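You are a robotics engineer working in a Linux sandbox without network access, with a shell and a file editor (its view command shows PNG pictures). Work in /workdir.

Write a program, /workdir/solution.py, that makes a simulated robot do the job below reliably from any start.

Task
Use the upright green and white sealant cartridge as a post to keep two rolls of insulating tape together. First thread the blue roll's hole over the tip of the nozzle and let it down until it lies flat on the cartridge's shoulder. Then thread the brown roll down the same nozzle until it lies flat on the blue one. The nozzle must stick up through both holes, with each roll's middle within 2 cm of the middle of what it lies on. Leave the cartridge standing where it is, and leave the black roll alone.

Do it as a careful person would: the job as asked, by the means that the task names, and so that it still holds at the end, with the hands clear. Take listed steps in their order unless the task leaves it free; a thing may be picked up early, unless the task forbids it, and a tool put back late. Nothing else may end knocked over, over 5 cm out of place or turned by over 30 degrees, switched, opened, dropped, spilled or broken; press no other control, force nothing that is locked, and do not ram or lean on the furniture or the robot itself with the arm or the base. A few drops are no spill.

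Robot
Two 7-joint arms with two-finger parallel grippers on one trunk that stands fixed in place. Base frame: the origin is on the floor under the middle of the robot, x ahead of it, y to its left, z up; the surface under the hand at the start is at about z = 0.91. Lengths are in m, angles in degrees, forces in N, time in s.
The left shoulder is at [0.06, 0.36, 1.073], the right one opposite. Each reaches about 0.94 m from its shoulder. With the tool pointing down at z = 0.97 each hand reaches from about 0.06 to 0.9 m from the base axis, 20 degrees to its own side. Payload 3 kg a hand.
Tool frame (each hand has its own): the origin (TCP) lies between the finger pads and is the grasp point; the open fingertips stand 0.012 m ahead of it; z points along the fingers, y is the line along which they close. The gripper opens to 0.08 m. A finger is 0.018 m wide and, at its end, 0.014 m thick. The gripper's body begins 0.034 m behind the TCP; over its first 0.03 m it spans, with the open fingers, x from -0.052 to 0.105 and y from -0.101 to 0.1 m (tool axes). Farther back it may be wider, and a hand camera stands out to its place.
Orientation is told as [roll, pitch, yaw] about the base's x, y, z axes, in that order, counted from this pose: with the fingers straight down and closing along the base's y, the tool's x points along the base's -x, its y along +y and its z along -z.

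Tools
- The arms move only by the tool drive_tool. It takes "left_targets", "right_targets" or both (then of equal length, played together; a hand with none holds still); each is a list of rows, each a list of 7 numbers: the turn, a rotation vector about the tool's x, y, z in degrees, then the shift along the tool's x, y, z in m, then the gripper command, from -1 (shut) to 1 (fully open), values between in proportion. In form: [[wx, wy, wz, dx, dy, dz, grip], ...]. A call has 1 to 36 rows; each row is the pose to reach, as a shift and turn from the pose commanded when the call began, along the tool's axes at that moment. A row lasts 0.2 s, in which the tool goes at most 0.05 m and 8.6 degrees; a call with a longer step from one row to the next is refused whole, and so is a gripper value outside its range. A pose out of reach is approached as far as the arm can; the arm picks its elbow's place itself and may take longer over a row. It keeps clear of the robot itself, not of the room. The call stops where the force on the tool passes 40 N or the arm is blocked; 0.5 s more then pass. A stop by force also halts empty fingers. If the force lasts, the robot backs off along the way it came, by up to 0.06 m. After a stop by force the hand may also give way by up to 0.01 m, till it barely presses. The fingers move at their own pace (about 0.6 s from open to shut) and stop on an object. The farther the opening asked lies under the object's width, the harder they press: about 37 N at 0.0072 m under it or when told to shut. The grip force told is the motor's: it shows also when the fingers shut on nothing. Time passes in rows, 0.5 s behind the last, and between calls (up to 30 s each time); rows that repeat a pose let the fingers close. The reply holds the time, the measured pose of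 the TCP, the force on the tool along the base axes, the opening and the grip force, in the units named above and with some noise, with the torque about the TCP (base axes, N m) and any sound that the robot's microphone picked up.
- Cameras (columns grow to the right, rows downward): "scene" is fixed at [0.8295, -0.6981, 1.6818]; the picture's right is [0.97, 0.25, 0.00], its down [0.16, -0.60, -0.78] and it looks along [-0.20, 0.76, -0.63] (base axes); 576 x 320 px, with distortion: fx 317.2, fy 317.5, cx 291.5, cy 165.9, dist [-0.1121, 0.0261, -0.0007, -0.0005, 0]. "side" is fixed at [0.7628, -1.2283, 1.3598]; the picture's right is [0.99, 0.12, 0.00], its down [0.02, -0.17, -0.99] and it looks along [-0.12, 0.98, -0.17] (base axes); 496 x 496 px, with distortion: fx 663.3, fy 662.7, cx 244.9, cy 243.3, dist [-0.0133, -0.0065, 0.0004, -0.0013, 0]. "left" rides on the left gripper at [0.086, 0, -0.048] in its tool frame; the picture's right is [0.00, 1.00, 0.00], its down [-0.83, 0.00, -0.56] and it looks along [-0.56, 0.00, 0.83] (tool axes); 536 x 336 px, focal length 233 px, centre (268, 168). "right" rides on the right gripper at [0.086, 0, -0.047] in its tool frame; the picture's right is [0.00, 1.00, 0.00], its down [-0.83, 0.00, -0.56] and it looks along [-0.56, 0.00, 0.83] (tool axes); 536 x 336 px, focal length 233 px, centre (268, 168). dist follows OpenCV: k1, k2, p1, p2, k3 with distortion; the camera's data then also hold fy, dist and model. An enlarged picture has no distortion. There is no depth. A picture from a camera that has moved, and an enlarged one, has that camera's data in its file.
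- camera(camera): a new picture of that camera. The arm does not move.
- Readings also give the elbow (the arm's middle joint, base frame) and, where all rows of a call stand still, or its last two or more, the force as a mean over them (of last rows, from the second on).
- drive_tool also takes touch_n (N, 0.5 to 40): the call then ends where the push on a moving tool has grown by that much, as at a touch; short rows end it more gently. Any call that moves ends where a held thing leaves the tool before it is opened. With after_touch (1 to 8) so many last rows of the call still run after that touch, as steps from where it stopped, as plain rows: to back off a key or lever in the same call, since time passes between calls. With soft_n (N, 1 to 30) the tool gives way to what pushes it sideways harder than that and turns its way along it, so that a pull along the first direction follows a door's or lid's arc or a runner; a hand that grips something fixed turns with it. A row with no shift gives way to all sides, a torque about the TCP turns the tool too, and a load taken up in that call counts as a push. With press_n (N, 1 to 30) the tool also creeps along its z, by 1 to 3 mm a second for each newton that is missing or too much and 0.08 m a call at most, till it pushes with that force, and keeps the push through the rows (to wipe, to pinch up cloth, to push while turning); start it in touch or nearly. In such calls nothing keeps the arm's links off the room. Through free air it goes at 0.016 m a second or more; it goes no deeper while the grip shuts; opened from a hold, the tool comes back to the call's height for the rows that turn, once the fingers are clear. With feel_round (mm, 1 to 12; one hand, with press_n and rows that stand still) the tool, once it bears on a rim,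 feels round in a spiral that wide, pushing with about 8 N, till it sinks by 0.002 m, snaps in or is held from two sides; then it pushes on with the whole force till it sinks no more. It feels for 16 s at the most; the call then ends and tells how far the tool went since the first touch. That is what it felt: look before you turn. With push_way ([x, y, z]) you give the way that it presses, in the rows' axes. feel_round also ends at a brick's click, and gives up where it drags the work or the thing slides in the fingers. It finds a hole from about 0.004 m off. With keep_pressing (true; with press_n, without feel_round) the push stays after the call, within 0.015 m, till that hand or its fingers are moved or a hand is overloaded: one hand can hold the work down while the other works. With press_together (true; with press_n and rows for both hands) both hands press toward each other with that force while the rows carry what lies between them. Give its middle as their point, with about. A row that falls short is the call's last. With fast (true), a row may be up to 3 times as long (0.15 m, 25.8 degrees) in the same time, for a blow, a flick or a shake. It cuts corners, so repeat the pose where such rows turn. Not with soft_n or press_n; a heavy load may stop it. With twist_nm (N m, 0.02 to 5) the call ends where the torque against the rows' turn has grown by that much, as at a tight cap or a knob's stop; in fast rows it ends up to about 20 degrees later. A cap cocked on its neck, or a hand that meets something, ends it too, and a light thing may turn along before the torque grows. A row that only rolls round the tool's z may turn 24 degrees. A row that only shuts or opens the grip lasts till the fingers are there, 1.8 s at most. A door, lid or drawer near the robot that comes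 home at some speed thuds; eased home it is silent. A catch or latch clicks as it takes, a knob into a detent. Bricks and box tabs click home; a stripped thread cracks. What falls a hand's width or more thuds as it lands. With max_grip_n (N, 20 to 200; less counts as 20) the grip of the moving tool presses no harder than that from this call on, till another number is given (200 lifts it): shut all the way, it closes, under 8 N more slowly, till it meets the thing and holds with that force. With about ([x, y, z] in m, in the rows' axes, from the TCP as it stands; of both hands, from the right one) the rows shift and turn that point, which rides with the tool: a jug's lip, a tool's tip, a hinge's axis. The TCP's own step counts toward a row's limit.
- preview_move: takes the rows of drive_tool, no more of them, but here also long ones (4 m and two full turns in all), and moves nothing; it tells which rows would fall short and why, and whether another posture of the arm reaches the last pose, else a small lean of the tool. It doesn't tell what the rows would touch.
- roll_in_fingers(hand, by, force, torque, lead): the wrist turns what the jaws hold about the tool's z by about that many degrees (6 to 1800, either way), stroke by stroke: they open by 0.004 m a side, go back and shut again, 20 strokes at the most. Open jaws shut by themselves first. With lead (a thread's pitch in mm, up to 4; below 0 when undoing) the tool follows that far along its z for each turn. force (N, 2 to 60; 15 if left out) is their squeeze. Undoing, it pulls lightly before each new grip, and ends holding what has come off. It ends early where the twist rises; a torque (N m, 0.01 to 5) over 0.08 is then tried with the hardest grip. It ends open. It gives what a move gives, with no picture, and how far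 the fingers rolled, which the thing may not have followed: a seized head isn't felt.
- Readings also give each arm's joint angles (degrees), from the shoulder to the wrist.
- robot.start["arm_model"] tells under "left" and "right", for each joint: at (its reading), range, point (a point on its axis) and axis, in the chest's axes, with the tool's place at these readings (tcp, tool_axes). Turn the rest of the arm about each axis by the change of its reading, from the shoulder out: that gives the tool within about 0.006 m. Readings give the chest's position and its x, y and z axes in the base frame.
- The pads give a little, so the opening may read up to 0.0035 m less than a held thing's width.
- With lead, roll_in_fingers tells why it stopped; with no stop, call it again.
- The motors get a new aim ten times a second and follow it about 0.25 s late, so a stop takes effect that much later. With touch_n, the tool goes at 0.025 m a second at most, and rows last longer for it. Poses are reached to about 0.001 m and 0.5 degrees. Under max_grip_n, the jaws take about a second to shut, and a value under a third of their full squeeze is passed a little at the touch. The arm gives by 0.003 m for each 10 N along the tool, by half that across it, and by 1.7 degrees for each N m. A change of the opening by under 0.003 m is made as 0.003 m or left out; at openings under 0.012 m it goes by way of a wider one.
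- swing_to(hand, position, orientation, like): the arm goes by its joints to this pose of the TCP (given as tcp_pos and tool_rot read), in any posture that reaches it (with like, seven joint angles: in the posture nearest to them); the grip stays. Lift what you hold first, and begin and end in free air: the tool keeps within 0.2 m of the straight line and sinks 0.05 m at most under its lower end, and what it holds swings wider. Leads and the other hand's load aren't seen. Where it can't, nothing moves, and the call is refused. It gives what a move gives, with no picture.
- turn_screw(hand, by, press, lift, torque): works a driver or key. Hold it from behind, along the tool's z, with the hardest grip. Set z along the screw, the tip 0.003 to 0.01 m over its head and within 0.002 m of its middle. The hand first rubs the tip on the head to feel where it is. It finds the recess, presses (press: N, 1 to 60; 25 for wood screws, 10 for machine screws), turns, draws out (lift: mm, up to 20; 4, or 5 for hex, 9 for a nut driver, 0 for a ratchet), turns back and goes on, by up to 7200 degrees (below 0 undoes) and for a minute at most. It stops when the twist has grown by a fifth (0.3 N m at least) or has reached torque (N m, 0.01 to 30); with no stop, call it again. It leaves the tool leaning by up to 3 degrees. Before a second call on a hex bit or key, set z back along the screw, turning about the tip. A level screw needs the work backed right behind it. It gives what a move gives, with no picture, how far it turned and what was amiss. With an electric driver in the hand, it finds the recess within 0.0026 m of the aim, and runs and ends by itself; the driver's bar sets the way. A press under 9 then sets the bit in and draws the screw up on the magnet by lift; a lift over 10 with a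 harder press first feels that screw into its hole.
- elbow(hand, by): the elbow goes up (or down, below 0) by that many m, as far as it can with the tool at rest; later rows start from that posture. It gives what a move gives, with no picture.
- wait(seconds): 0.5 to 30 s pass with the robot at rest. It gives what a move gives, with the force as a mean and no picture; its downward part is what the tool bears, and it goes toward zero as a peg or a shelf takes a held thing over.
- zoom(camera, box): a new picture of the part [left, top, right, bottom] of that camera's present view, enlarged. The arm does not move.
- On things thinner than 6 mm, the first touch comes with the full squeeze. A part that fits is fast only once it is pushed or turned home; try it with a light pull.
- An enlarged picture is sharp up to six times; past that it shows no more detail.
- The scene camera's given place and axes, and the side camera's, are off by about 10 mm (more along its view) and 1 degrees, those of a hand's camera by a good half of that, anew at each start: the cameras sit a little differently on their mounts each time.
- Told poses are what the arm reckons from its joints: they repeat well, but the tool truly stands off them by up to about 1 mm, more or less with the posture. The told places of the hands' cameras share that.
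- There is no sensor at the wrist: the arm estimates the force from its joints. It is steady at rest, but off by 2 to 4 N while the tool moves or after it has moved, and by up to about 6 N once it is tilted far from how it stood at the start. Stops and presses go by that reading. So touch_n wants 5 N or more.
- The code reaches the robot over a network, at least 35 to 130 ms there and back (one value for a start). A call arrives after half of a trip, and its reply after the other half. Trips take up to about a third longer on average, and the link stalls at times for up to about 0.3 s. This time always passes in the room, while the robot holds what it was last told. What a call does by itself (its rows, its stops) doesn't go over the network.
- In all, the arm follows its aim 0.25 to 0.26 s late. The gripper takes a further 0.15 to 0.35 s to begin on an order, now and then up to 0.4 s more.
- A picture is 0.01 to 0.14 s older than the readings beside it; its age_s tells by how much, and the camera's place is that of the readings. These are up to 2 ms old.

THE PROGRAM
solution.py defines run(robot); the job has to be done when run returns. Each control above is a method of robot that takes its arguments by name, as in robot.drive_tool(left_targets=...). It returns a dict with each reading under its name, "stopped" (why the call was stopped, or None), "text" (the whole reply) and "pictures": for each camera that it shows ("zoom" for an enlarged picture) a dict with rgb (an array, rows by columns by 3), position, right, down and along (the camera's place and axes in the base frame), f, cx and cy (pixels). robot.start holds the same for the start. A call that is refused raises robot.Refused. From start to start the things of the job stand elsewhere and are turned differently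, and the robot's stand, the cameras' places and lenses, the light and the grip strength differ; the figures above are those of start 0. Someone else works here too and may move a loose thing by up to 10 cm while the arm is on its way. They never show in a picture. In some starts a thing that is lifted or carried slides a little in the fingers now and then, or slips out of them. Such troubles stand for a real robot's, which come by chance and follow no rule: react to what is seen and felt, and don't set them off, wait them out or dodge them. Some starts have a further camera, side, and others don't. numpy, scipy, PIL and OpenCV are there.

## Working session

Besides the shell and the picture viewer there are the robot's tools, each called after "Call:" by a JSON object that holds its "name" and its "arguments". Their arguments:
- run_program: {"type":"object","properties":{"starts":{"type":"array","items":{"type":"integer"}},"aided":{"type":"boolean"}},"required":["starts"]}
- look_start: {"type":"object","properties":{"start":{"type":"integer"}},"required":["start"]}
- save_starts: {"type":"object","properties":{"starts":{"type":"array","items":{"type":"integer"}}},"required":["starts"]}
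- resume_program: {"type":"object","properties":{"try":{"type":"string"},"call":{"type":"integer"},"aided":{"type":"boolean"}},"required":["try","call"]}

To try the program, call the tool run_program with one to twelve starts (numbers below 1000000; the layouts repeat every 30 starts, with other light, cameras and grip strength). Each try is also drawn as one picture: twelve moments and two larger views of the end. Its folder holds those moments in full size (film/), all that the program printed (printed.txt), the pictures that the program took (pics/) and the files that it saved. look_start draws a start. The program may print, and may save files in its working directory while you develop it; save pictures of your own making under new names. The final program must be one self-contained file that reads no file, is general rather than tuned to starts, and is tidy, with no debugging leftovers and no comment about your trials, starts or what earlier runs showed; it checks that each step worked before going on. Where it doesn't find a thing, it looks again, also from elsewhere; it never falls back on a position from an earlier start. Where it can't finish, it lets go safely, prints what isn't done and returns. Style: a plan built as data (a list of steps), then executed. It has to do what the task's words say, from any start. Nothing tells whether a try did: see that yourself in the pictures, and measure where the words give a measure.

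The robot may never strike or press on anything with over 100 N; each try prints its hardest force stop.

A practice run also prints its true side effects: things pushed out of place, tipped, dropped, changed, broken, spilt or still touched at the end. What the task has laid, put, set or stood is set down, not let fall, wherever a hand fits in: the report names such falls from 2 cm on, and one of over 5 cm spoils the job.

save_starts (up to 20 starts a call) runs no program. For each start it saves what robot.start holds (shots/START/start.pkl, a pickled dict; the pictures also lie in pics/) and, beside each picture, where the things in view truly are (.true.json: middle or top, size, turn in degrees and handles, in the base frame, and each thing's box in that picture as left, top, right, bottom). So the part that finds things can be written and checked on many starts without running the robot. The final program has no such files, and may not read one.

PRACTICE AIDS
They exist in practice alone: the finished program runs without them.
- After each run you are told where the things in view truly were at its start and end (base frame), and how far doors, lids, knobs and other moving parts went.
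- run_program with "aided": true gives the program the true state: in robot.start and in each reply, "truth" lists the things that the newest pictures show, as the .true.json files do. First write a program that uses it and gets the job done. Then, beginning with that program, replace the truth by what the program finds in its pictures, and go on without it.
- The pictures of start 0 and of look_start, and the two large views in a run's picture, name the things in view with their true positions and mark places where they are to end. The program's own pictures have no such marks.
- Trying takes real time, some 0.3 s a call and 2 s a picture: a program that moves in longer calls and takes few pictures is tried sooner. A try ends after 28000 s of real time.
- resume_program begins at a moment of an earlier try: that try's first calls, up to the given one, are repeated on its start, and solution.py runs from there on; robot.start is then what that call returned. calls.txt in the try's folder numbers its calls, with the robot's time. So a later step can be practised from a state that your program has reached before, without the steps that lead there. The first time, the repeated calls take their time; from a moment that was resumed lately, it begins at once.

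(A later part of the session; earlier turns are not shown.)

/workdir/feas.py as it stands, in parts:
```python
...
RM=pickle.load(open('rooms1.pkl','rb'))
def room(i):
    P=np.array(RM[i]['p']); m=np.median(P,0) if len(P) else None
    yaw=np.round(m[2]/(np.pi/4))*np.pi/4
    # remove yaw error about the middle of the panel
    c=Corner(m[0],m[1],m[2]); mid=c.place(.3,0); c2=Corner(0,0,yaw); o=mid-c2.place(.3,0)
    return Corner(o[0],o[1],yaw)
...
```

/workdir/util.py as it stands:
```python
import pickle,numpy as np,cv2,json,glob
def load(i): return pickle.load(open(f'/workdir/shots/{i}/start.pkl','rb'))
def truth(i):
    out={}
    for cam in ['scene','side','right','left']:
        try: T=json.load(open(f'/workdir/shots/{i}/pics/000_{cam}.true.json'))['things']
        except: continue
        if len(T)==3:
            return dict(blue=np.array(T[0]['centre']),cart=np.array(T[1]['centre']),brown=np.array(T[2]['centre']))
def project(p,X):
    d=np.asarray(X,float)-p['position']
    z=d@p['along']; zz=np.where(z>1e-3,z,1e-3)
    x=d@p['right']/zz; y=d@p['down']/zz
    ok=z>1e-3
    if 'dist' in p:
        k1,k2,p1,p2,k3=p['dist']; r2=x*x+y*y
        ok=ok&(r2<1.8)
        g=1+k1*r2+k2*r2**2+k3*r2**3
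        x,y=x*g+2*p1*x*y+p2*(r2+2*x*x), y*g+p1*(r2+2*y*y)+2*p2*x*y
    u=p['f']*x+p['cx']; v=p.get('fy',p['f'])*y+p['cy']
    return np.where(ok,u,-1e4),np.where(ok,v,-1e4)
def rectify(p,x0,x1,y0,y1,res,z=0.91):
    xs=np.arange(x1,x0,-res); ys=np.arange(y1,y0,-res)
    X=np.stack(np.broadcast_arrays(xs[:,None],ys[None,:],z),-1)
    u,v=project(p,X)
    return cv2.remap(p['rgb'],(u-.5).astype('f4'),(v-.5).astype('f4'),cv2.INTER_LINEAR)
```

```bash
mkdir -p /workdir/src && cd /workdir/src && cat > p0_head.py <<'EOF'
"""Threads the blue and then the brown roll of tape onto the nozzle of the sealant cartridge.

A roll is taken across its rim with the hand tilted, so that the nozzle passes in front of the hand's
body and the hand's camera looks down through the roll's hole. Lengths are in m.
"""
from collections import namedtuple

import cv2
import numpy as np
from scipy.ndimage import maximum_filter, maximum_filter1d, uniform_filter1d
from scipy.spatial.distance import cdist
from scipy.spatial.transform import Rotation

HANDS = ("right", "left")
UP = np.array([0.0, 0.0, 1.0])

# The furniture: a counter between a tall panel, a back wall and a sink.
COUNTER_Z, COUNTER_DEPTH, PANEL_THICKNESS = 0.91, 0.605, 0.03
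SINK_FROM_PANEL, SINK_FRONT, SINK_BACK, SINK_Z = 0.445, 0.02, 0.505, 0.945

# The things: a roll of tape, and the cartridge with the heights at which its print changes colour.
ROLL_R, CORE_R, HOLE_R, ROLL_H = 0.034, 0.0193, 0.0187, 0.019
TUBE_R, NOZZLE_R, SHOULDER_Z, TIP_Z = 0.024, 0.008, COUNTER_Z + 0.216, COUNTER_Z + 0.283
LABEL_Z = COUNTER_Z + np.array([0.007, 0.027, 0.083, 0.2065])


def unit(vectors):
    return vectors / np.maximum(np.linalg.norm(vectors, axis=-1, keepdims=True), 1e-12)


def dot(a, b):
    return (a * b).sum(-1, keepdims=True)


def turned(rotvec):
    return Rotation.from_rotvec(rotvec).as_matrix()


def circle(count):
    angle = (np.arange(count) + 0.5) * 2 * np.pi / count
    return np.stack([np.cos(angle), np.sin(angle), 0 * angle], -1)


def forward(heading):
    angle = np.radians(heading)
    return np.stack([np.cos(angle), np.sin(angle), 0 * angle], -1)


def aim(heading, tilt):
    """Tool axes with the fingers tilted from straight down toward a heading, and the camera on that side."""
    heading, tilt = np.broadcast_arrays(heading, np.radians(tilt))
    ahead, sine, cosine = forward(heading), np.sin(tilt)[..., None], np.cos(tilt)[..., None]
    x, z = ahead * cosine + UP * sine, ahead * sine - UP * cosine
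    return np.stack([x, np.cross(z, x), z], -1)


class Corner:
    """The counter's front corner at the tall panel: u runs to the back wall, v into the panel."""

    def __init__(self, x, y, yaw):
        self.pose = np.array([x, y, yaw])
        self.origin = np.array([x, y, 0.0])
        self.axes = turned([0, 0, yaw])

    def local(self, points):
        return (points - self.origin) @ self.axes

    def place(self, u, v, z=COUNTER_Z):
        return self.origin + np.stack(np.broadcast_arrays(u, v, z), -1) @ self.axes.T


class Scene:
    """What is known of the room: the corner, the cartridge's foot and the middles of the rolls."""

    def __init__(self):
        self.corner = None
        self.cartridge = None
        self.rolls = {}
        self.threaded = []

    def seat(self):
        """Where the middle of the next roll is to lie."""
        return np.array([*self.cartridge[:2], SHOULDER_Z + (len(self.threaded) + 0.5) * ROLL_H])

EOF
cat > p1_arm.py <<'EOF'

# ---------------------------------------------------------------------------------------------- the arms

UPPER_ARM, FOREARM, CRANK, WRIST, TOOL = 0.316, 0.384, 0.0825, 0.088, 0.207
RIGHT_SHOULDER = np.array([0.06, -0.36, 1.073])
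LINK_STEPS = [(0, 0, 0), (0, 0, -1), (0, UPPER_ARM, 1), (CRANK, 0, 1), (-CRANK, FOREARM, -1), (0, 0, 1),
              (WRIST, 0, 1)]
JOINT_SIGN, JOINT_ZERO = np.array([1, 1, 1, -1, 1, -1, 1]), np.radians([0, 0, 0, 0, 0, 180, 180])
JOINT_LOW, JOINT_HIGH = np.radians([(-164, 164), (-99, 99), (-164, 164), (6, 174), (-164, 164), (-33, 179),
                                    (-209, 119)]).T


def chain(start, end, radius, count):
    return [(*point, radius) for point in np.linspace(start, end, count)]


# Balls (x, y, z, radius) that cover the links, by the index of each link's frame, and the hand.
LINK_BALLS = {
    1: chain((0, 0, -0.075), (0, 0, 0.075), 0.066, 3) + chain((0, -0.08, 0.03), (0, -0.17, 0), 0.066, 3),
    2: chain((0, 0, -0.1), (0.02, 0.01, -0.05), 0.064, 2) + chain((CRANK, 0.02, 0), (CRANK, 0.06, 0), 0.064, 2),
    3: chain((0, 0, 0.02), (0, 0, 0.06), 0.064, 2) + chain((-0.06, 0.05, 0.01), (-CRANK, 0.1, 0), 0.064, 2),
    4: [(0, 0, -0.225, 0.066), (0, 0.04, -0.18, 0.058)] + chain((0, 0.075, -0.14), (0, 0.09, -0.05), 0.042, 4)
    + chain((0, 0.04, 0), (0, 0.082, 0), 0.06, 2),
    5: [(0, 0, 0.008, 0.06), (0.045, 0.02, 0.005, 0.06)] + chain((WRIST, 0.04, 0), (WRIST, -0.015, 0), 0.058, 3),
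}
HAND_BALLS = ([(0, 0, -0.135, 0.05), (0.05, 0, -0.088, 0.016), (0.092, 0, -0.07, 0.021)]
              + chain((0, -0.07, -0.125), (0, 0.07, -0.125), 0.03, 2)
              + chain((0, -0.078, -0.092), (0, 0.078, -0.092), 0.026, 7)
              + chain((0, -0.078, -0.064), (0, 0.078, -0.064), 0.026, 7)
              + chain((0, -0.081, -0.05), (0, 0.081, -0.05), 0.0195, 11)
              + [(-0.041, y, z, 0.0135) for y in (-0.007, 0.007) for z in (-0.056, -0.075)]
              + [(0, side * y, z, r) for side in (-1, 1)
                 for y, z, r in ((0.047, 0.002, 0.0115), (0.051, -0.012, 0.011), (0.056, -0.026, 0.013))])
FIRST_FOREARM_BALL = sum(len(LINK_BALLS[k]) for k in (1, 2, 3))


class Arm:
    """The kinematics of one arm, for many postures at once. The left arm mirrors the right one."""

    def __init__(self, hand):
        self.hand = hand
        self.mirror = np.array([1, 1 if hand == "right" else -1, 1])
        self.shoulder = RIGHT_SHOULDER * self.mirror

    def frames(self, joints):
        """Origin and axes of the seven joints and of the tool."""
        angles = np.atleast_2d(joints) * JOINT_SIGN + JOINT_ZERO
        axes, origin = np.tile(np.eye(3), (len(angles), 1, 1)), RIGHT_SHOULDER
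        frames = []
        for angle, (across, along, twist) in zip(angles.T[..., None], LINK_STEPS):
            x, y, z = axes.transpose(2, 0, 1)
            if twist:
                y, z = twist * z, -twist * y
            origin = origin + across * x + along * z
            cosine, sine = np.cos(angle), np.sin(angle)
            axes = np.stack([cosine * x + sine * y, cosine * y - sine * x, z], -1)
            frames.append((origin * self.mirror, axes * self.mirror[:, None]))
        origin = origin + TOOL * axes[..., 2]
        return frames + [(origin * self.mirror, axes * self.mirror[:, None] * self.mirror)]

    def tool(self, joints):
        return self.frames(joints)[-1]

    def balls(self, joints, load=()):
        """Middles and radii of the balls that cover the arm, the hand and a load given in tool axes."""
        frames, middles, radii = self.frames(joints), [], []
        for index, balls in [*LINK_BALLS.items(), (7, [*HAND_BALLS, *load])]:
            balls, (origin, axes) = np.array(balls), frames[index]
            middles.append(origin[:, None] + balls[:, :3] @ axes.transpose(0, 2, 1))
            radii.append(balls[:, 3])
        return np.concatenate(middles, 1), np.concatenate(radii)

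    def postures(self, positions, axes, step=4):
        """The postures that reach these tool poses, for steps of the last joint, and the pose of each."""
        positions = np.atleast_2d(positions) * self.mirror
        axes = axes.reshape(-1, 3, 3) * self.mirror[:, None] * self.mirror
        last = np.arange(JOINT_LOW[6], JOINT_HIGH[6], np.radians(step)) + JOINT_ZERO[6]
        pose = np.repeat(np.arange(len(positions)), len(last))
        t7 = np.tile(last, len(positions))[:, None]
        x7, y7, z7 = axes[pose].transpose(2, 0, 1)
        x6, y6, z6 = np.cos(t7) * x7 - np.sin(t7) * y7, -z7, np.sin(t7) * x7 + np.cos(t7) * y7
        span = RIGHT_SHOULDER - (positions[pose] - TOOL * z7 - WRIST * x6)
        upper, fore = np.hypot(UPPER_ARM, CRANK), np.hypot(FOREARM, CRANK)
        found = []
        with np.errstate(invalid="ignore", divide="ignore"):
            t4 = -(np.arctan(CRANK / UPPER_ARM) + np.arctan(CRANK / FOREARM)
                   + np.arccos((dot(span, span) - upper ** 2 - fore ** 2) / (2 * upper * fore)))
            c4, s4 = np.cos(t4), np.sin(t4)
            across, along = CRANK * (1 - c4) - UPPER_ARM * s4, CRANK * s4 - UPPER_ARM * c4 - FOREARM
            for wrist in (1, -1):
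                t6 = (np.arctan2(dot(span, x6), dot(span, y6))
                      + wrist * np.arccos(along / np.hypot(dot(span, x6), dot(span, y6))))
                x5, z5 = np.cos(t6) * x6 - np.sin(t6) * y6, np.sin(t6) * x6 + np.cos(t6) * y6
                t5 = np.arctan2(dot(span, z6) / across, dot(span, x5) / across)
                x4 = np.cos(t5) * x5 + np.sin(t5) * z6
                x3, z3 = c4 * x4 - s4 * z5, s4 * x4 + c4 * z5
                for flip in (1, -1):
                    t1, t2 = np.arctan2(flip * z3[:, 1:2], flip * z3[:, :1]), flip * np.arccos(z3[:, 2:])
                    x2 = np.hstack([np.cos(t1) * np.cos(t2), np.sin(t1) * np.cos(t2), -np.sin(t2)])
                    t3 = np.arctan2(dot(x3, np.hstack([-np.sin(t1), np.cos(t1), 0 * t1])), dot(x3, x2))
                    joints = (np.hstack([t1, t2, t3, t4, t5, t6, t7]) - JOINT_ZERO) * JOINT_SIGN
                    found.append(JOINT_LOW + (joints - JOINT_LOW) % (2 * np.pi))
            joints = np.concatenate(found)
            valid = (joints < JOINT_HIGH).all(1)
        return joints[valid], np.tile(pose, len(found))[valid]

    def follow(self, joints, position, axes, steps):
        """The postures along a straight move of the tool with the least joint motion, and the miss at its end."""
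        joints, path = np.atleast_2d(joints), []
        for left in [*range(steps, 0, -1), 1, 1]:
            *frames, (tcp, tool_axes) = self.frames(joints)
            turn = Rotation.from_matrix(axes @ tool_axes.transpose(0, 2, 1)).as_rotvec()
            error = np.concatenate([position - tcp, turn], 1)
            spin = np.stack([frame[..., 2] for _, frame in frames], 1) * JOINT_SIGN[:, None] * self.mirror[1]
            lever = tcp[:, None] - np.stack([origin for origin, _ in frames], 1)
            jacobian = np.concatenate([np.cross(spin, lever), spin], 2)
            damped = jacobian.transpose(0, 2, 1) @ jacobian + 1e-5 * np.eye(6)
            joints = joints + (jacobian @ np.linalg.solve(damped, error[..., None] / left))[..., 0]
            path.append(joints)
        return np.stack(path[:steps - 1] + path[-1:], 1), np.linalg.norm(error[:, :3], axis=1)

EOF
cat > p2_plan.py <<'EOF'

# ---------------------------------------------------------------------------------------- planning moves

LEAST_CLEARANCE, TRANSIT_CLEARANCE = 0.003, 0.035
HEADINGS = np.arange(-180, 180, 6.0)
THREADING_TILTS, OTHER_TILTS = (40, 45, 50, 55), (-28, -14, 0, 15, 30)
OVER_TIP_Z = TIP_Z + ROLL_H / 2 + 0.011


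class Hold(namedtuple("Hold", "tilt middle")):
    """A roll in the fingers: the tool's tilt at which it is level, and its middle in tool axes."""

    @classmethod
    def from_counter(cls, tilt):
        """The hold on a lying roll, as deep as the fingertips and the hand's underside allow."""
        sine, cosine = np.sin(np.radians(tilt)), np.cos(np.radians(tilt))
        height = max(0.012 * cosine + 0.009 * abs(sine) + 0.0025, 0.052 * sine - 0.047 * cosine + 0.004)
        return cls(tilt, np.array([0.006 * sine, 0, ROLL_H / 2 - height]) @ aim(0, tilt))

    def roll_axes(self):
        return aim(0, self.tilt).T

    def balls(self):
        return [(*point, 0.011) for point in self.middle + (ROLL_R - 0.011) * circle(10) @ self.roll_axes().T]

    def tool_pose(self, middle, heading, back=0.0, rise=0.0, lean=0.0):
        """The tool's pose that has the roll at a middle, or set back, raised and leaned from there."""
        axes = aim(heading, self.tilt + lean)
        return middle - back * forward(heading) + rise * UP - axes @ self.middle, axes


class Space:
    """The free space of one arm among the furniture, the things, the other arm and the trunk."""

    def __init__(self, arm, scene, other_arm=None, handled=None, load=None):
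        self.arm, self.scene, self.other_arm = arm, scene, other_arm
        self.load = load.balls() if load else ()
        self.posts = [(scene.cartridge, TUBE_R, SHOULDER_Z), (scene.cartridge, NOZZLE_R / 2, TIP_Z)]
        self.posts += [(middle, ROLL_R, middle[2] + ROLL_H / 2)
                       for colour, middle in scene.rolls.items() if colour != handled]

    def clearance(self, joints):
        """The least gap between the arm and anything else, for each posture."""
        middles, radii = self.arm.balls(joints.reshape(-1, 7), self.load)
        x, y, z = middles.transpose(2, 0, 1)
        u, v, _ = self.scene.corner.local(middles).transpose(2, 0, 1)

        def outside(*overshoots):
            return np.sqrt(sum(np.maximum(overshoot, 0) ** 2 for overshoot in overshoots))

        gaps = [outside(-u, -v, v - PANEL_THICKNESS), COUNTER_DEPTH - u,
                outside(-u, z - COUNTER_Z) + 0.008, outside(-u, v + SINK_FROM_PANEL, z - SINK_Z),
                outside(u - COUNTER_DEPTH, 0.45 - u, v + 0.6, z - 1.35), outside(-u - 0.1, 0.55 - v),
                np.hypot(x + 0.14, y) - 0.08, z - 0.8]
        gaps += [outside(np.hypot(x - at[0], y - at[1]) - radius, z - top) for at, radius, top in self.posts]
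        gap = np.min(gaps, 0)
        far = slice(FIRST_FOREARM_BALL, None)
        to_mount = outside(np.hypot(x - RIGHT_SHOULDER[0], np.abs(y) + RIGHT_SHOULDER[1]), z - RIGHT_SHOULDER[2])
        gap[:, far] = np.minimum(gap, to_mount - 0.13)[:, far]
        if self.other_arm is not None:
            others, other_radii = self.other_arm
            between = cdist(middles.reshape(-1, 3), others[0]) - other_radii - 0.02
            gap = np.minimum(gap, between.min(1).reshape(gap.shape))
        return (gap - radii).min(1).reshape(joints.shape[:-1])

    def overhang(self, points):
        """How far these points are from lying well over the counter."""
        return np.maximum(0.05 - self.scene.corner.local(points)[..., 0], 0)

    def strain(self, paths):
        """A cost for each path: small gaps, joints near their ends and a stretched elbow; inf if unusable."""
        gap = self.clearance(paths).min(1)
        spare = np.degrees(np.minimum(paths - JOINT_LOW, JOINT_HIGH - paths).min((1, 2)))
        bend = np.degrees(paths[..., 3].min(1))
        cost = (12 * np.maximum(1 - gap / 0.02, 0) ** 2 + 3 * np.maximum(1 - gap / 0.06, 0)
                + 6 * np.maximum(1 - spare / 22, 0) ** 2 + 8 * np.maximum((62 - bend) / 27, 0) ** 2)
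        return np.where((gap > LEAST_CLEARANCE) & (spare > 4) & (bend > 35), cost, np.inf)

    def trace(self, joints, poses):
        """The paths from these postures through tool poses, and the cost of each."""
        path, missed = [np.atleast_2d(joints)[:, None]], False
        for position, axes in poses:
            length = np.linalg.norm(position - self.arm.tool(path[-1][:, -1])[0], axis=1).max()
            leg, miss = self.arm.follow(path[-1][:, -1], position, axes, int(length / 0.025) + 2)
            path.append(leg)
            missed = missed | (miss > 0.001)
        path = np.concatenate(path, 1)
        travel = np.abs(np.diff(path, axis=1)).max(2).sum(1)
        return path, np.where(missed, np.inf, self.strain(path) + travel)

    def route(self, start, goal, over_counter=False):
        """Postures whose straight joint-space links lead clear of everything to the goal, or None."""
        ends = np.array([start, goal])
        end_gaps, end_points = self.clearance(ends), self.arm.tool(ends)[0]
        overhang = self.overhang(end_points).max() + 0.01 if over_counter else np.inf
        random = np.random.default_rng(0)

        def passable(a, b, wanted):
            """The postures from a toward b up to the first that comes too near something."""
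            line = np.linspace(a, b, int(np.abs(b - a).max() / 0.035) + 2)
            points = self.arm.tool(line)[0]
            needed = np.minimum((end_gaps - 0.002 + 0.06 * cdist(line, ends)).min(1), wanted)
            good = (self.clearance(line) >= needed) & (self.overhang(points) <= overhang)
            return line if good.all() else line[:good.argmin()]

        def linked(a, b, wanted):
            return np.allclose(passable(a, b, wanted)[-1:].sum(0), b)

        def grow(tree, target, wanted):
            nearest = min(tree, key=lambda branch: np.abs(branch[-1] - target).sum())
            line = passable(nearest[-1], target, wanted)
            if len(line) < 2:
                return None
            tree.append(nearest + [line[-1]])
            return tree[-1]

        for wanted in (TRANSIT_CLEARANCE, TRANSIT_CLEARANCE / 2):
            if linked(start, goal, wanted):
                return [goal]
            trees, routes = ([[start]], [[goal]]), []
            for attempt in range(500):
                target = start + random.random() * (goal - start) + random.normal(0, 0.25 + attempt / 500, 7)
                side = attempt % 2
                one = grow(trees[side], np.clip(target, JOINT_LOW + 0.25, JOINT_HIGH - 0.25), wanted)
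                two = one and grow(trees[1 - side], one[-1], wanted)
                if two and np.allclose(one[-1], two[-1]):
                    chain_of_postures = (one + two[-2::-1])[::1 - 2 * side]
                    routes.append(shortened(chain_of_postures, lambda a, b: linked(a, b, wanted)))
                    if len(routes) == 5:
                        break
            if routes:
                return min(routes, key=lambda r: np.linalg.norm(np.diff(r, axis=0), axis=1).sum())[1:]
        return None


def shortened(postures, linked):
    """A route without the postures that can be skipped."""
    kept, index = [postures[0]], 0
    while index < len(postures) - 1:
        index = next((k for k in range(len(postures) - 1, index + 1, -1) if linked(kept[-1], postures[k])),
                     index + 1)
        kept.append(postures[index])
    return kept


# A visit: a posture to swing to, from which straight moves through the stops (back, rise, lean) lead to the work.
Visit = namedtuple("Visit", "cost hand hold heading stops entry")


def counter_stops():
    return [[(0.04, 0.09, 0), (0.012, 0.03, 0), (0, 0, 0)], [(0, 0.08, 0), (0, 0.03, 0), (0, 0, 0)]]


def nozzle_stops(seat):
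    rise = OVER_TIP_Z - seat[2]
    return [[(0.12, rise, lean), (0, rise, lean), (0, 0, 0)] for lean in (0, 12)]


def plan_visits(space, hold, middle, choices, joints, count=6):
    """The best ways for a hand that has, or is to have, this hold to bring it to a middle."""
    arm, visits = space.arm, []
    postures, pose = arm.postures(*hold.tool_pose(middle, HEADINGS))
    if not len(postures):
        return visits
    first_cost = space.strain(postures[:, None]) + 0.5 * np.linalg.norm(postures - joints, axis=1)
    best = [k for k in np.argsort(first_cost)[:160] if np.isfinite(first_cost[k])]
    if not best:
        return visits
    postures, headings = postures[best], HEADINGS[pose[best]]
    for rank, stops in enumerate(choices):
        poses = [hold.tool_pose(middle, headings, *stop) for stop in stops[-2::-1]]
        paths, costs = space.trace(postures, poses)
        entries = paths[:, -1]
        costs = (costs + rank + 0.5 * np.linalg.norm(entries - joints, axis=1) + 20 * space.overhang(poses[-1][0])
                 + 3 * np.maximum(1 - space.clearance(entries) / TRANSIT_CLEARANCE, 0))
        visits += [Visit(costs[k], arm.hand, hold, headings[k], stops, entries[k])
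                   for k in np.argsort(costs)[:count] if np.isfinite(costs[k])]
    return sorted(visits, key=lambda visit: visit.cost)[:count]

EOF
cd /workdir && cat > build.py <<'EOF'
import sys,glob
parts=sorted(glob.glob('/workdir/src/p*.py'))
s=''.join(open(p).read() for p in parts).rstrip()+'\n'
open('/workdir/core.py','w').write(s)
for extra in sys.argv[1:]:
    if extra!='final': s+='\n\n'+open('/workdir/src/'+extra+'.py').read()
if sys.argv[1:]: open('/workdir/solution.py','w').write(s)
EOF
python3 build.py && cat > t_plan.py <<'EOF'
from util import *; from core import *
import feas,time,sys
np.set_printoptions(precision=0,suppress=True,linewidth=200)
def scene_of(i):
    T=truth(i); s=Scene(); s.corner=Corner(*feas.room(i).pose); s.cartridge=np.array([*T['cart'][:2],.91])
    s.rolls=dict(blue=T['blue'],brown=T['brown'],black=feas.RM[i]['black']); return s
if __name__=='__main__':
  for i in range(int(sys.argv[1]),int(sys.argv[2])):
    s=scene_of(i); st=load(i); t=time.time()
    for col in('blue','brown'):
        line=''
        for h in HANDS:
            A=Arm(h); q=np.radians(st[h+'_joint angles'])
            for tilt in THREADING_TILTS:
                H=Hold.from_counter(tilt)
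                a=plan_visits(Space(A,s,handled=col),H,s.rolls[col],counter_stops(),q)
                b=plan_visits(Space(A,s,handled=col),H,s.seat(),nozzle_stops(s.seat()),a[0].entry if a else q)
                line+=' %s%d:%4s/%4s'%(h[0],tilt,'%.1f'%a[0].cost if a else '-','%.1f'%b[0].cost if b else '-')
        print('%2d %5s'%(i,col),line)
        s.rolls[col]=s.seat(); s.threaded.append(col)
  print(time.time()-t)
EOF
(OMP_NUM_THREADS=1 python3 t_plan.py 0 15 > /tmp/a.txt & OMP_NUM_THREADS=1 python3 t_plan.py 15 30 > /tmp/b.txt; wait); cat /tmp/a.txt /tmp/b.txt
```

```text
 0  blue  r40: 5.3/13.5 r45: 5.3/ 7.8 r50: 5.3/ 6.6 r55: 5.1/ 6.0 l40: 5.3/   - l45: 5.3/   - l50: 5.4/12.9 l55: 5.2/ 8.3
 0 brown  r40: 5.5/   - r45: 5.5/11.4 r50: 5.5/ 9.6 r55: 5.4/ 7.6 l40: 6.8/   - l45: 6.8/   - l50: 6.2/20.4 l55: 5.9/12.4
 1  blue  r40:   -/ 5.1 r45: 8.8/ 3.3 r50: 5.7/ 3.3 r55: 5.6/ 3.0 l40:   -/ 5.6 l45: 8.7/ 3.6 l50: 5.5/ 3.5 l55: 5.3/ 3.2
 1 brown  r40:   -/ 7.1 r45:   -/ 7.1 r50:   -/ 7.2 r55:   -/ 5.8 l40:   -/ 7.6 l45:   -/ 7.6 l50:   -/ 7.7 l55:   -/ 6.3
 2  blue  r40: 7.3/   - r45: 7.0/   - r50: 6.9/12.9 r55: 5.8/ 7.2 l40: 5.2/   - l45: 5.2/   - l50: 5.3/ 9.1 l55: 5.1/ 3.6
 2 brown  r40: 5.0/   - r45: 5.0/   - r50: 5.1/12.7 r55: 4.9/ 9.0 l40: 5.2/   - l45: 5.2/   - l50: 5.3/ 9.5 l55: 5.1/ 6.1
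 3  blue  r40: 5.6/ 6.5 r45: 5.5/ 4.5 r50: 5.6/ 4.2 r55: 5.4/ 3.2 l40: 5.8/ 6.2 l45: 5.8/ 4.3 l50: 5.8/ 3.8 l55: 5.6/ 3.4
 3 brown  r40: 4.9/ 8.4 r45: 4.9/ 8.4 r50: 5.0/ 8.0 r55: 4.8/ 6.2 l40: 5.5/ 8.9 l45: 5.5/ 8.0 l50: 5.6/ 7.9 l55: 5.5/ 6.4
 4  blue  r40:10.0/   - r45: 8.1/   - r50: 7.4/   - r55: 7.1/   - l40: 5.6/14.0 l45: 5.6/ 7.4 l50: 5.7/ 5.8 l55: 5.5/ 5.1
 4 brown  r40: 5.7/   - r45: 5.7/   - r50: 5.7/   - r55: 5.5/   - l40: 5.7/   - l45: 5.7/13.3 l50: 5.7/10.9 l55: 5.5/ 9.0
 5  blue  r40: 5.4/   - r45: 5.4/10.3 r50: 5.5/ 7.8 r55: 5.3/ 6.7 l40: 5.5/ 5.4 l45: 5.5/ 3.6 l50: 5.6/ 3.5 l55: 5.4/ 3.0
 5 brown  r40: 5.1/   - r45: 5.1/15.4 r50: 5.2/11.4 r55: 5.0/ 9.1 l40: 5.4/ 7.5 l45: 5.5/ 7.0 l50: 5.5/ 7.1 l55: 5.4/ 5.6
 6  blue  r40:   -/ 5.2 r45:   -/ 3.7 r50:   -/ 3.6 r55:   -/ 3.3 l40:   -/ 5.7 l45:   -/ 4.2 l50:   -/ 4.1 l55:   -/ 3.7
 6 brown  r40: 8.0/ 6.8 r45: 7.7/ 6.8 r50: 7.5/ 6.8 r55: 7.3/ 5.4 l40: 9.0/ 7.1 l45: 8.8/ 7.2 l50: 8.1/ 8.6 l55: 7.9/ 7.2
 7  blue  r40: 5.2/   - r45: 5.2/   - r50: 5.2/ 7.6 r55: 5.0/ 4.7 l40: 5.3/   - l45: 5.3/   - l50: 5.3/   - l55: 5.2/   -
 7 brown  r40: 5.1/   - r45: 5.1/   - r50: 5.2/ 8.4 r55: 5.0/ 6.7 l40: 6.1/   - l45: 6.1/   - l50: 6.1/   - l55: 5.9/   -
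 8  blue  r40:   -/   - r45:   -/   - r50:   -/   - r55:   -/   - l40: 5.6/   - l45: 5.6/ 9.6 l50: 5.7/ 3.6 l55: 5.5/ 2.8
 8 brown  r40: 6.3/   - r45: 5.9/   - r50: 5.6/   - r55: 5.4/   - l40: 5.4/   - l45: 5.4/ 9.6 l50: 5.5/ 6.7 l55: 5.3/ 5.4
 9  blue  r40: 5.2/ 7.3 r45: 5.2/ 5.7 r50: 5.3/ 4.9 r55: 5.1/ 4.1 l40: 5.6/ 5.1 l45: 5.6/ 3.7 l50: 5.7/ 3.5 l55: 5.5/ 3.2
 9 brown  r40: 4.9/ 9.0 r45: 5.0/ 8.8 r50: 5.0/ 8.9 r55: 4.9/ 7.1 l40: 5.3/ 7.7 l45: 5.4/ 7.7 l50: 5.4/ 7.8 l55: 5.4/ 6.4
10  blue  r40: 5.9/ 6.9 r45: 5.9/ 4.8 r50: 6.0/ 4.4 r55: 5.7/ 3.0 l40: 5.8/ 7.6 l45: 5.8/ 5.4 l50: 5.9/ 4.9 l55: 5.7/ 3.9
10 brown  r40: 5.7/ 7.4 r45: 5.7/ 7.3 r50: 5.8/ 7.2 r55: 5.6/ 5.7 l40: 5.6/11.3 l45: 5.7/10.2 l50: 5.8/ 9.5 l55: 5.7/ 6.4
11  blue  r40: 6.5/   - r45: 6.4/   - r50: 6.3/   - r55: 5.7/   - l40: 5.6/   - l45: 5.6/   - l50: 5.7/   - l55: 5.5/   -
11 brown  r40: 5.3/   - r45: 5.3/   - r50: 5.3/   - r55: 5.2/   - l40: 5.4/   - l45: 5.5/   - l50: 5.5/   - l55: 5.4/   -
12  blue  r40: 5.5/   - r45: 5.5/12.3 r50: 6.0/ 4.9 r55: 5.9/ 3.3 l40: 5.9/   - l45: 5.8/   - l50: 5.9/   - l55: 5.7/   -
12 brown  r40: 5.2/   - r45: 5.2/12.2 r50: 5.3/ 7.0 r55: 5.1/ 5.7 l40: 6.0/   - l45: 6.0/   - l50: 5.9/   - l55: 5.7/   -
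13  blue  r40: 5.5/ 5.0 r45: 5.6/ 3.5 r50: 5.7/ 3.3 r55: 6.1/ 4.2 l40: 6.0/ 4.8 l45: 5.9/ 3.4 l50: 7.3/ 3.2 l55: 8.0/ 3.2
13 brown  r40: 5.0/ 7.2 r45: 5.0/ 7.1 r50: 5.1/ 7.0 r55: 4.9/ 5.6 l40: 5.5/ 7.3 l45: 5.4/ 7.3 l50: 5.5/ 7.4 l55: 5.3/ 6.1
14  blue  r40: 5.8/   - r45: 5.7/   - r50: 5.7/   - r55: 5.5/   - l40: 5.4/ 5.9 l45: 5.4/ 4.1 l50: 5.5/ 3.8 l55: 5.3/ 3.2
14 brown  r40: 5.6/   - r45: 5.6/   - r50: 5.7/   - r55: 5.5/   - l40: 6.7/ 7.7 l45: 6.6/ 7.4 l50: 6.7/ 7.5 l55: 5.9/ 7.4
1.528541088104248
15  blue  r40: 5.3/   - r45: 5.3/   - r50: 5.3/   - r55: 5.1/   - l40: 5.5/ 7.0 l45: 5.5/ 5.3 l50: 5.6/ 4.6 l55: 5.4/ 3.8
15 brown  r40: 5.3/   - r45: 5.3/   - r50: 5.4/   - r55: 5.2/   - l40: 5.3/10.2 l45: 5.3/ 9.4 l50: 5.4/ 8.9 l55: 5.2/ 7.3
16  blue  r40:   -/ 9.0 r45:   -/ 7.0 r50:   -/ 6.3 r55:   -/ 5.6 l40: 6.9/   - l45: 6.6/   - l50: 6.5/   - l55: 6.3/10.2
16 brown  r40: 6.5/10.7 r45: 6.5/ 9.7 r50: 6.6/ 9.0 r55: 5.5/ 7.2 l40: 6.9/   - l45: 6.7/   - l50: 6.6/   - l55: 5.6/15.7
17  blue  r40:16.0/ 5.2 r45:10.6/ 3.9 r50: 8.9/ 3.4 r55: 6.4/ 3.1 l40:   -/ 5.6 l45:   -/ 4.2 l50:   -/ 4.1 l55:   -/ 3.8
17 brown  r40: 5.2/ 6.7 r45: 5.2/ 6.7 r50: 5.2/ 6.7 r55: 5.1/ 5.4 l40: 5.7/ 6.6 l45: 5.7/ 6.6 l50: 5.8/ 6.7 l55: 5.6/ 5.3
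18  blue  r40: 7.9/ 6.1 r45: 6.4/ 5.9 r50: 6.0/ 5.5 r55: 5.9/ 4.7 l40: 7.8/   - l45: 5.9/   - l50: 6.0/   - l55: 5.8/   -
18 brown  r40: 5.2/ 9.5 r45: 5.2/ 8.8 r50: 5.2/ 8.6 r55: 5.1/ 7.2 l40: 5.3/   - l45: 5.3/   - l50: 5.4/   - l55: 5.3/   -
19  blue  r40:   -/ 5.0 r45:   -/ 3.6 r50:   -/ 3.6 r55:   -/ 3.2 l40:   -/ 5.5 l45:   -/ 4.1 l50:   -/ 4.0 l55:   -/ 3.7
19 brown  r40: 6.4/ 7.7 r45: 6.3/ 7.0 r50: 6.1/ 7.0 r55: 5.3/ 6.4 l40: 5.8/ 6.8 l45: 5.8/ 6.8 l50: 5.9/ 6.9 l55: 5.2/ 5.5
20  blue  r40: 5.0/ 7.3 r45: 5.0/ 5.2 r50: 5.1/ 4.9 r55: 4.9/ 4.5 l40: 5.2/   - l45: 5.3/   - l50: 5.4/11.5 l55: 5.3/ 7.5
20 brown  r40: 5.0/ 9.2 r45: 5.0/ 8.5 r50: 5.1/ 8.3 r55: 5.1/ 6.8 l40: 5.3/   - l45: 5.3/   - l50: 5.5/18.7 l55: 5.3/10.6
21  blue  r40: 5.3/14.1 r45: 5.3/ 8.1 r50: 5.4/ 6.7 r55: 5.2/ 6.1 l40: 5.6/ 9.0 l45: 5.6/ 6.2 l50: 5.7/ 5.7 l55: 5.5/ 4.8
21 brown  r40: 5.3/   - r45: 5.3/11.7 r50: 5.4/ 9.8 r55: 5.2/ 7.9 l40: 5.5/13.4 l45: 5.6/10.8 l50: 5.6/10.2 l55: 5.5/ 8.0
22  blue  r40:11.3/   - r45: 8.7/   - r50: 7.9/   - r55: 7.4/   - l40: 5.4/   - l45: 5.4/   - l50: 5.5/ 9.6 l55: 5.3/ 8.3
22 brown  r40: 5.6/   - r45: 5.6/   - r50: 5.7/   - r55: 5.5/   - l40: 5.4/   - l45: 5.4/   - l50: 5.4/10.7 l55: 5.3/ 9.0
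23  blue  r40: 9.5/ 6.8 r45: 8.0/ 5.4 r50: 7.6/ 5.4 r55: 7.1/ 5.1 l40:   -/ 7.3 l45:   -/ 5.9 l50:   -/ 5.8 l55:15.2/ 5.1
23 brown  r40: 5.6/ 9.7 r45: 6.4/ 7.9 r50: 6.8/ 8.2 r55: 7.7/ 7.3 l40:12.1/10.4 l45:15.5/ 9.5 l50:17.1/ 9.6 l55:16.8/ 8.3
24  blue  r40:   -/   - r45:   -/   - r50:   -/   - r55:   -/   - l40: 7.2/ 5.7 l45: 7.3/ 4.3 l50: 7.4/ 4.2 l55: 6.7/ 3.8
24 brown  r40:   -/   - r45:   -/   - r50:   -/   - r55:   -/   - l40: 6.4/12.1 l45: 6.7/   - l50: 8.7/15.2 l55:11.5/ 5.9
25  blue  r40: 5.6/ 4.7 r45: 5.6/ 3.3 r50: 5.6/ 3.2 r55: 5.5/ 2.8 l40:   -/   - l45:   -/   - l50:   -/   - l55:   -/   -
25 brown  r40: 5.4/ 6.8 r45: 5.4/ 6.8 r50: 5.5/ 6.8 r55: 5.3/ 5.5 l40:   -/   - l45:   -/   - l50:   -/   - l55:   -/   -
26  blue  r40: 6.3/ 5.3 r45: 6.0/ 3.9 r50: 6.0/ 3.8 r55: 5.9/ 3.5 l40: 5.9/ 7.0 l45: 5.9/ 5.6 l50: 5.9/ 5.4 l55: 5.7/ 5.1
26 brown  r40: 5.3/ 6.8 r45: 5.3/ 6.8 r50: 5.3/ 6.9 r55: 5.1/ 5.5 l40: 5.9/ 6.8 l45: 5.9/ 7.4 l50: 6.2/ 8.9 l55: 6.0/ 8.5
27  blue  r40:   -/ 6.4 r45:   -/ 4.7 r50:   -/ 4.0 r55:   -/ 3.5 l40:   -/ 6.9 l45:   -/ 5.3 l50:   -/ 5.0 l55:   -/ 4.6
27 brown  r40: 5.3/ 8.0 r45: 6.0/ 7.9 r50: 6.7/ 8.0 r55: 5.7/ 6.7 l40: 6.7/ 8.0 l45: 6.8/ 7.9 l50: 6.9/ 7.9 l55: 5.7/ 6.5
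28  blue  r40: 5.5/   - r45: 5.5/   - r50: 5.5/   - r55: 5.3/   - l40: 5.8/   - l45: 5.8/   - l50: 5.8/   - l55: 5.6/10.6
28 brown  r40: 5.2/   - r45: 5.5/   - r50: 5.7/   - r55: 5.5/   - l40: 5.5/   - l45: 5.5/   - l50: 5.5/   - l55: 5.3/17.0
29  blue  r40: 6.2/11.6 r45: 6.2/ 7.7 r50: 6.5/ 6.9 r55: 5.5/ 4.9 l40: 6.9/   - l45: 6.6/   - l50: 6.5/   - l55: 5.7/   -
29 brown  r40: 6.4/14.6 r45: 6.4/10.6 r50: 6.5/ 9.4 r55: 5.5/ 7.6 l40: 9.3/   - l45: 8.3/   - l50: 8.0/   - l55: 6.7/   -
1.4651532173156738
```

```bash
cd /workdir
python3 - <<'EOF'
import feas,numpy as np
from util import *
for i in (2,22,11,12,8,7):
    print(i,feas.room(i).pose.round(4),truth(i)['cart'],np.array(feas.RM[i]['p']).round(3).tolist())
EOF
cat > src/probe.py <<'EOF'
ROOMS={}
def untold(e): return Rotation.from_euler('xyz',e,degrees=True).as_matrix()@np.diag([-1,1,-1])
def told(R): return Rotation.from_matrix(R@np.diag([-1,1,-1])).as_euler('xyz',degrees=True)
def run(robot):
    np.set_printoptions(precision=4,suppress=True,linewidth=200)
    T=robot.start['truth']; print(type(T), T if not isinstance(T,dict) else T.keys())
    print(robot.start.keys())
EOF
python3 build.py probe
```

```text
2 [ 0.1975  0.5113 -0.    ] [0.359 0.483 1.051] [[0.196, 0.514, -0.003], [0.199, 0.514, -0.013]]
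22 [ 0.4981  0.412  -0.    ] [0.82  0.383 1.051] [[0.495, 0.416, -0.002], [0.501, 0.411, -0.008]]
11 [ 0.5013  0.3125 -0.    ] [0.895 0.278 1.051] [[0.506, 0.319, -0.019], [0.496, 0.316, -0.013]]
12 [ 0.647  -0.0606 -0.7854] [ 0.793 -0.255  1.051] [[0.646, -0.061, -0.788], [0.647, -0.061, -0.78]]
8 [ 0.447   0.4619 -0.    ] [0.793 0.425 1.051] [[0.453, 0.461, 0.009], [0.448, 0.463, -0.007], [0.445, 0.464, -0.005], [0.446, 0.462, 0.001]]
7 [ 0.3449  0.0637 -0.    ] [ 0.917 -0.196  1.051] [[0.343, 0.064, -0.006], [0.347, 0.067, -0.004]]
```

```bash
cd /workdir && cat runs/005_start1/solution.py | tail -50; cat runs/005_start1/printed.txt | head -40
```

```text
import pickle,numpy as np
def run(robot):
    out={'start':robot.start}
    for h in('right','left'):
        r=robot.zoom(camera=h,box=[70,200,466,336]); out[h]=r
        print([(t['name'][:6],t['centre']) for t in r['truth'] if 'film' in t['name']])
    pickle.dump(out,open('probe.pkl','wb'))
[]
[]
```

```bash
cd /workdir && cat > src/probe.py <<'EOF'
ROOMS={2:(0.1975,0.5113,0,'left',90,(0.30,0)),22:(0.4981,0.412,0,'left',90,(0.15,0)),11:(0.5013,0.3125,0,'left',90,(0.15,0)),7:(0.3449,0.0637,0,'right',0,(0.605,-0.42))}
def untold(e): return Rotation.from_euler('xyz',e,degrees=True).as_matrix()@np.diag([-1,1,-1])
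def told(R): return Rotation.from_matrix(R@np.diag([-1,1,-1])).as_euler('xyz',degrees=True)
def run(robot):
    np.set_printoptions(precision=4,suppress=True,linewidth=200)
    T=robot.start['truth']
    cart=[np.array(t['centre']) for t in T if 'cartridge' in t['name']][0]
    key=min({2:(.359,.483),22:(.82,.383),11:(.895,.278),7:(.917,-.196)}.items(),key=lambda kv:np.linalg.norm(cart[:2]-kv[1]))[0]
    x,y,yaw,h,head,uv=ROOMS[key]
    s=Scene(); s.corner=Corner(x,y,yaw); s.cartridge=cart
    A=Arm(h); st=dict(robot.start); O=Arm('left' if h=='right' else 'right')
    def q(): return np.radians(st[h+'_joint angles'])
    def pose(): return np.array(st[h+'_tcp_pos']),untold(st[h+'_tool_rot'])
    sp=Space(A,s,O.balls(np.radians(st[O.hand+'_joint angles'])))
    def goto(p,R):
        Q,_=A.postures(p,R,2); c=sp.strain(Q[:,None])+.5*np.linalg.norm(Q-q(),axis=1); g=Q[c.argmin()]
        rt=sp.route(q(),g); print('route',c.min(),len(rt))
        for w in rt:
            n=int(np.abs(w-q()).max()/1.2)+1
            for k in np.linspace(q(),w,n+1)[1:]:
                pp,RR=A.tool(k)
                st.update(robot.swing_to(hand=h,position=list(pp[0]),orientation=list(told(RR[0])),like=list(np.degrees(k))))
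                print('  dev',np.degrees(q()-k).round(1),st['stopped'],st['clock'])
    def move(d,n,g,**k):
        d=pose()[1].T@np.array(d)
        st.update(robot.drive_tool(**{h+'_targets':[[0,0,0,*(d*i/n),g] for i in range(1,n+1)]},**k))
        print('  at',pose()[0],st[h+'_contact_force'],st['stopped'])
    f=forward(head)
    for z in(1.22,):
        goto(s.corner.place(*uv,z)-.07*f,aim(head,75))
        move([0,0,0],4,-1)
        move(.075*f,36,-1,touch_n=6)
        print('WALL',(pose()[0]@f+.0139),'model',s.corner.place(*uv)@f,'cart gap',pose()[0]@f+.0139-cart@f)
        move(-.07*f,5,1)
    if key==7:
      for t in(45,50,55,60):
        goto(s.corner.place(.36,-.2,.97),aim(0,t))
        move([0,0,-.03],5,1)
        move([0,0,-.025],36,1,touch_n=6); print('TILT',t,pose()[0][2]-.91,told(pose()[1]))
        move([0,0,.05],5,1)
EOF
python3 build.py probe
```

```text
(no output)
```

Call:
{"name": "run_program", "arguments": {"starts": [2,22,11,7], "aided": true}}

```text
start 2: the program ran to its end; ended at 16 s after 6 calls; force stops 0; side effects: none; picture: runs/007_start2/film.png
truly, at the start (base frame, m): roll of insulating tape middle [0.451, 0.443, 0.919], turned -70.0 degrees; caulk cartridge middle [0.359, 0.483, 1.051], turned -39.0 degrees; roll of insulating tape middle [0.246, 0.174, 0.919], turned 31.0 degrees
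truly, at the end (base frame, m): roll of insulating tape middle [0.451, 0.443, 0.919], turned -70.0 degrees; caulk cartridge middle [0.359, 0.483, 1.051], turned -39.0 degrees; roll of insulating tape middle [0.246, 0.174, 0.919], turned 31.0 degrees; roll of insulating tape middle [0.446, 0.22, 0.919], turned -90.0 degrees
route 1.0462464261849302 3
  dev [ 0.5  0.1 -0.3 -0.2 -0.1  0.3  0.3] None 1.7
  dev [ 0.4  0.1 -0.3 -0.3 -0.   0.3 -0.1] None 3.7
  dev [ 0.5 -0.  -0.4  0.  -0.1 -0.  -0.3] None 5.2
  at [0.4983 0.4412 1.2205] [-1.2, 0.7, -1.8] None
  at [0.4973 0.5006 1.2199] [-0.8, -0.3, -2.3] stopped in row 31 (left hand): the force on the tool changed by as much as was asked; the commanded pose now lies on the row's line, as far along as the tool got
WALL 0.5145000000000001 model 0.5113 cart gap 0.031500000000000083
  at [0.4978 0.4308 1.22  ] [-0.4, 3.8, -1.2] None

start 22: the program ran to its end; ended at 19 s after 8 calls; force stops 0; side effects: none; picture: runs/007_start22/film.png
truly, at the start (base frame, m): roll of insulating tape middle [0.724, 0.271, 0.919], turned 118.0 degrees; caulk cartridge middle [0.82, 0.383, 1.051], turned 171.0 degrees; roll of insulating tape middle [0.628, 0.038, 0.919], turned -39.0 degrees
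truly, at the end (base frame, m): roll of insulating tape middle [0.724, 0.271, 0.919], turned 118.0 degrees; caulk cartridge middle [0.82, 0.383, 1.051], turned 171.0 degrees; roll of insulating tape middle [0.628, 0.038, 0.919], turned -39.0 degrees; roll of insulating tape middle [0.873, 0.12, 0.919], turned -90.0 degrees
route 1.120744083591962 5
  dev [-0.8  0.   0.7 -0.1  0.1  0.   0. ] None 1.5
  dev [ 0.1  0.1 -0.1 -0.1 -0.   0.1 -0.2] None 2.6
  dev [-4.3  0.1  4.3 -0.1  0.1  0.1  0. ] None 3.7
  dev [-0.7 -0.   0.8 -0.1  0.1  0.1  0.1] None 5.0
  dev [-2.4 -0.   2.8 -0.1 -0.5  0.5 -0.2] None 7.3
  at [0.6481 0.342  1.2202] [-7.0, 1.1, -1.3] None
  at [0.6479 0.4009 1.2198] [-7.2, -0.2, -1.2] stopped in row 32 (left hand): the force on the tool changed by as much as was asked; the commanded pose now lies on the row's line, as far along as the tool got
WALL 0.41480000000000006 model 0.41200000000000003 cart gap 0.031799999999999995
  at [0.6482 0.3315 1.2199] [-5.2, 1.5, -0.9] None

start 11: the program ran to its end; ended at 22 s after 9 calls; force stops 0; side effects: none; picture: runs/007_start11/film.png
truly, at the start (base frame, m): roll of insulating tape middle [0.792, 0.141, 0.919], turned 95.0 degrees; caulk cartridge middle [0.895, 0.278, 1.051], turned 143.0 degrees; roll of insulating tape middle [0.655, 0.097, 0.919], turned 127.0 degrees
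truly, at the end (base frame, m): roll of insulating tape middle [0.792, 0.141, 0.919], turned 95.0 degrees; caulk cartridge middle [0.895, 0.278, 1.051], turned 143.0 degrees; roll of insulating tape middle [0.655, 0.097, 0.919], turned 127.0 degrees
route 1.1916768278756178 5
  dev [-1.   0.1  0.7 -0.1  0.1 -0.  -0.1] None 2.1
  dev [-2.2  0.1  2.1  0.1  0.  -0.1 -0.1] None 4.2
  dev [ 0.1  0.2  0.   0.   0.1  0.1 -0.1] None 6.0
  dev [-0.2 -0.2  0.1  0.2  0.  -0.3 -0.1] None 8.0
  dev [-1.5 -0.   1.9 -0.1 -0.5  0.3  0.1] None 10.0
  dev [-1.3 -0.1  1.7  0.1 -0.7  0.3  0.1] None 11.0
  at [0.6513 0.2425 1.2201] [0.5, -3.3, 0.2] None
  at [0.6514 0.3022 1.2194] [0.3, -4.5, 0.5] stopped in row 32 (left hand): the force on the tool changed by as much as was asked; the commanded pose now lies on the row's line, as far along as the tool got
WALL 0.3161000000000001 model 0.31250000000000006 cart gap 0.03810000000000002
  at [0.6513 0.2325 1.2196] [-0.5, -1.9, 0.6] None

start 7: the program crashed; ended at 0 s after 1 calls; force stops 0; side effects: none; picture: runs/007_start7/film.png
truly, at the start (base frame, m): roll of insulating tape middle [0.419, -0.05, 0.919], turned -179.0 degrees; caulk cartridge middle [0.917, -0.196, 1.051], turned 3.0 degrees; roll of insulating tape middle [0.543, -0.292, 0.919], turned 44.0 degrees
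truly, at the end (base frame, m): roll of insulating tape middle [0.419, -0.05, 0.919], turned -179.0 degrees; caulk cartridge middle [0.917, -0.196, 1.051], turned 3.0 degrees; roll of insulating tape middle [0.543, -0.292, 0.919], turned 44.0 degrees
route 1.769851606459809 1
Traceback (most recent call last):
  File "solution.py", line 456, in run
    goto(s.corner.place(*uv,z)-.07*f,aim(head,75))
    ~~~~^^^^^^^^^^^^^^^^^^^^^^^^^^^^^^^^^^^^^^^^^^
  File "solution.py", line 448, in goto
    st.update(robot.swing_to(hand=h,position=list(pp[0]),orientation=list(told(RR[0])),like=list(np.degrees(k))))
              ~~~~~~~~~~~~~~^^^^^^^^^^^^^^^^^^^^^^^^^^^^^^^^^^^^^^^^^^^^^^^^^^^^^^^^^^^^^^^^^^^^^^^^^^^^^^^^^^^^
Refused: it found no way there; nothing moved
```

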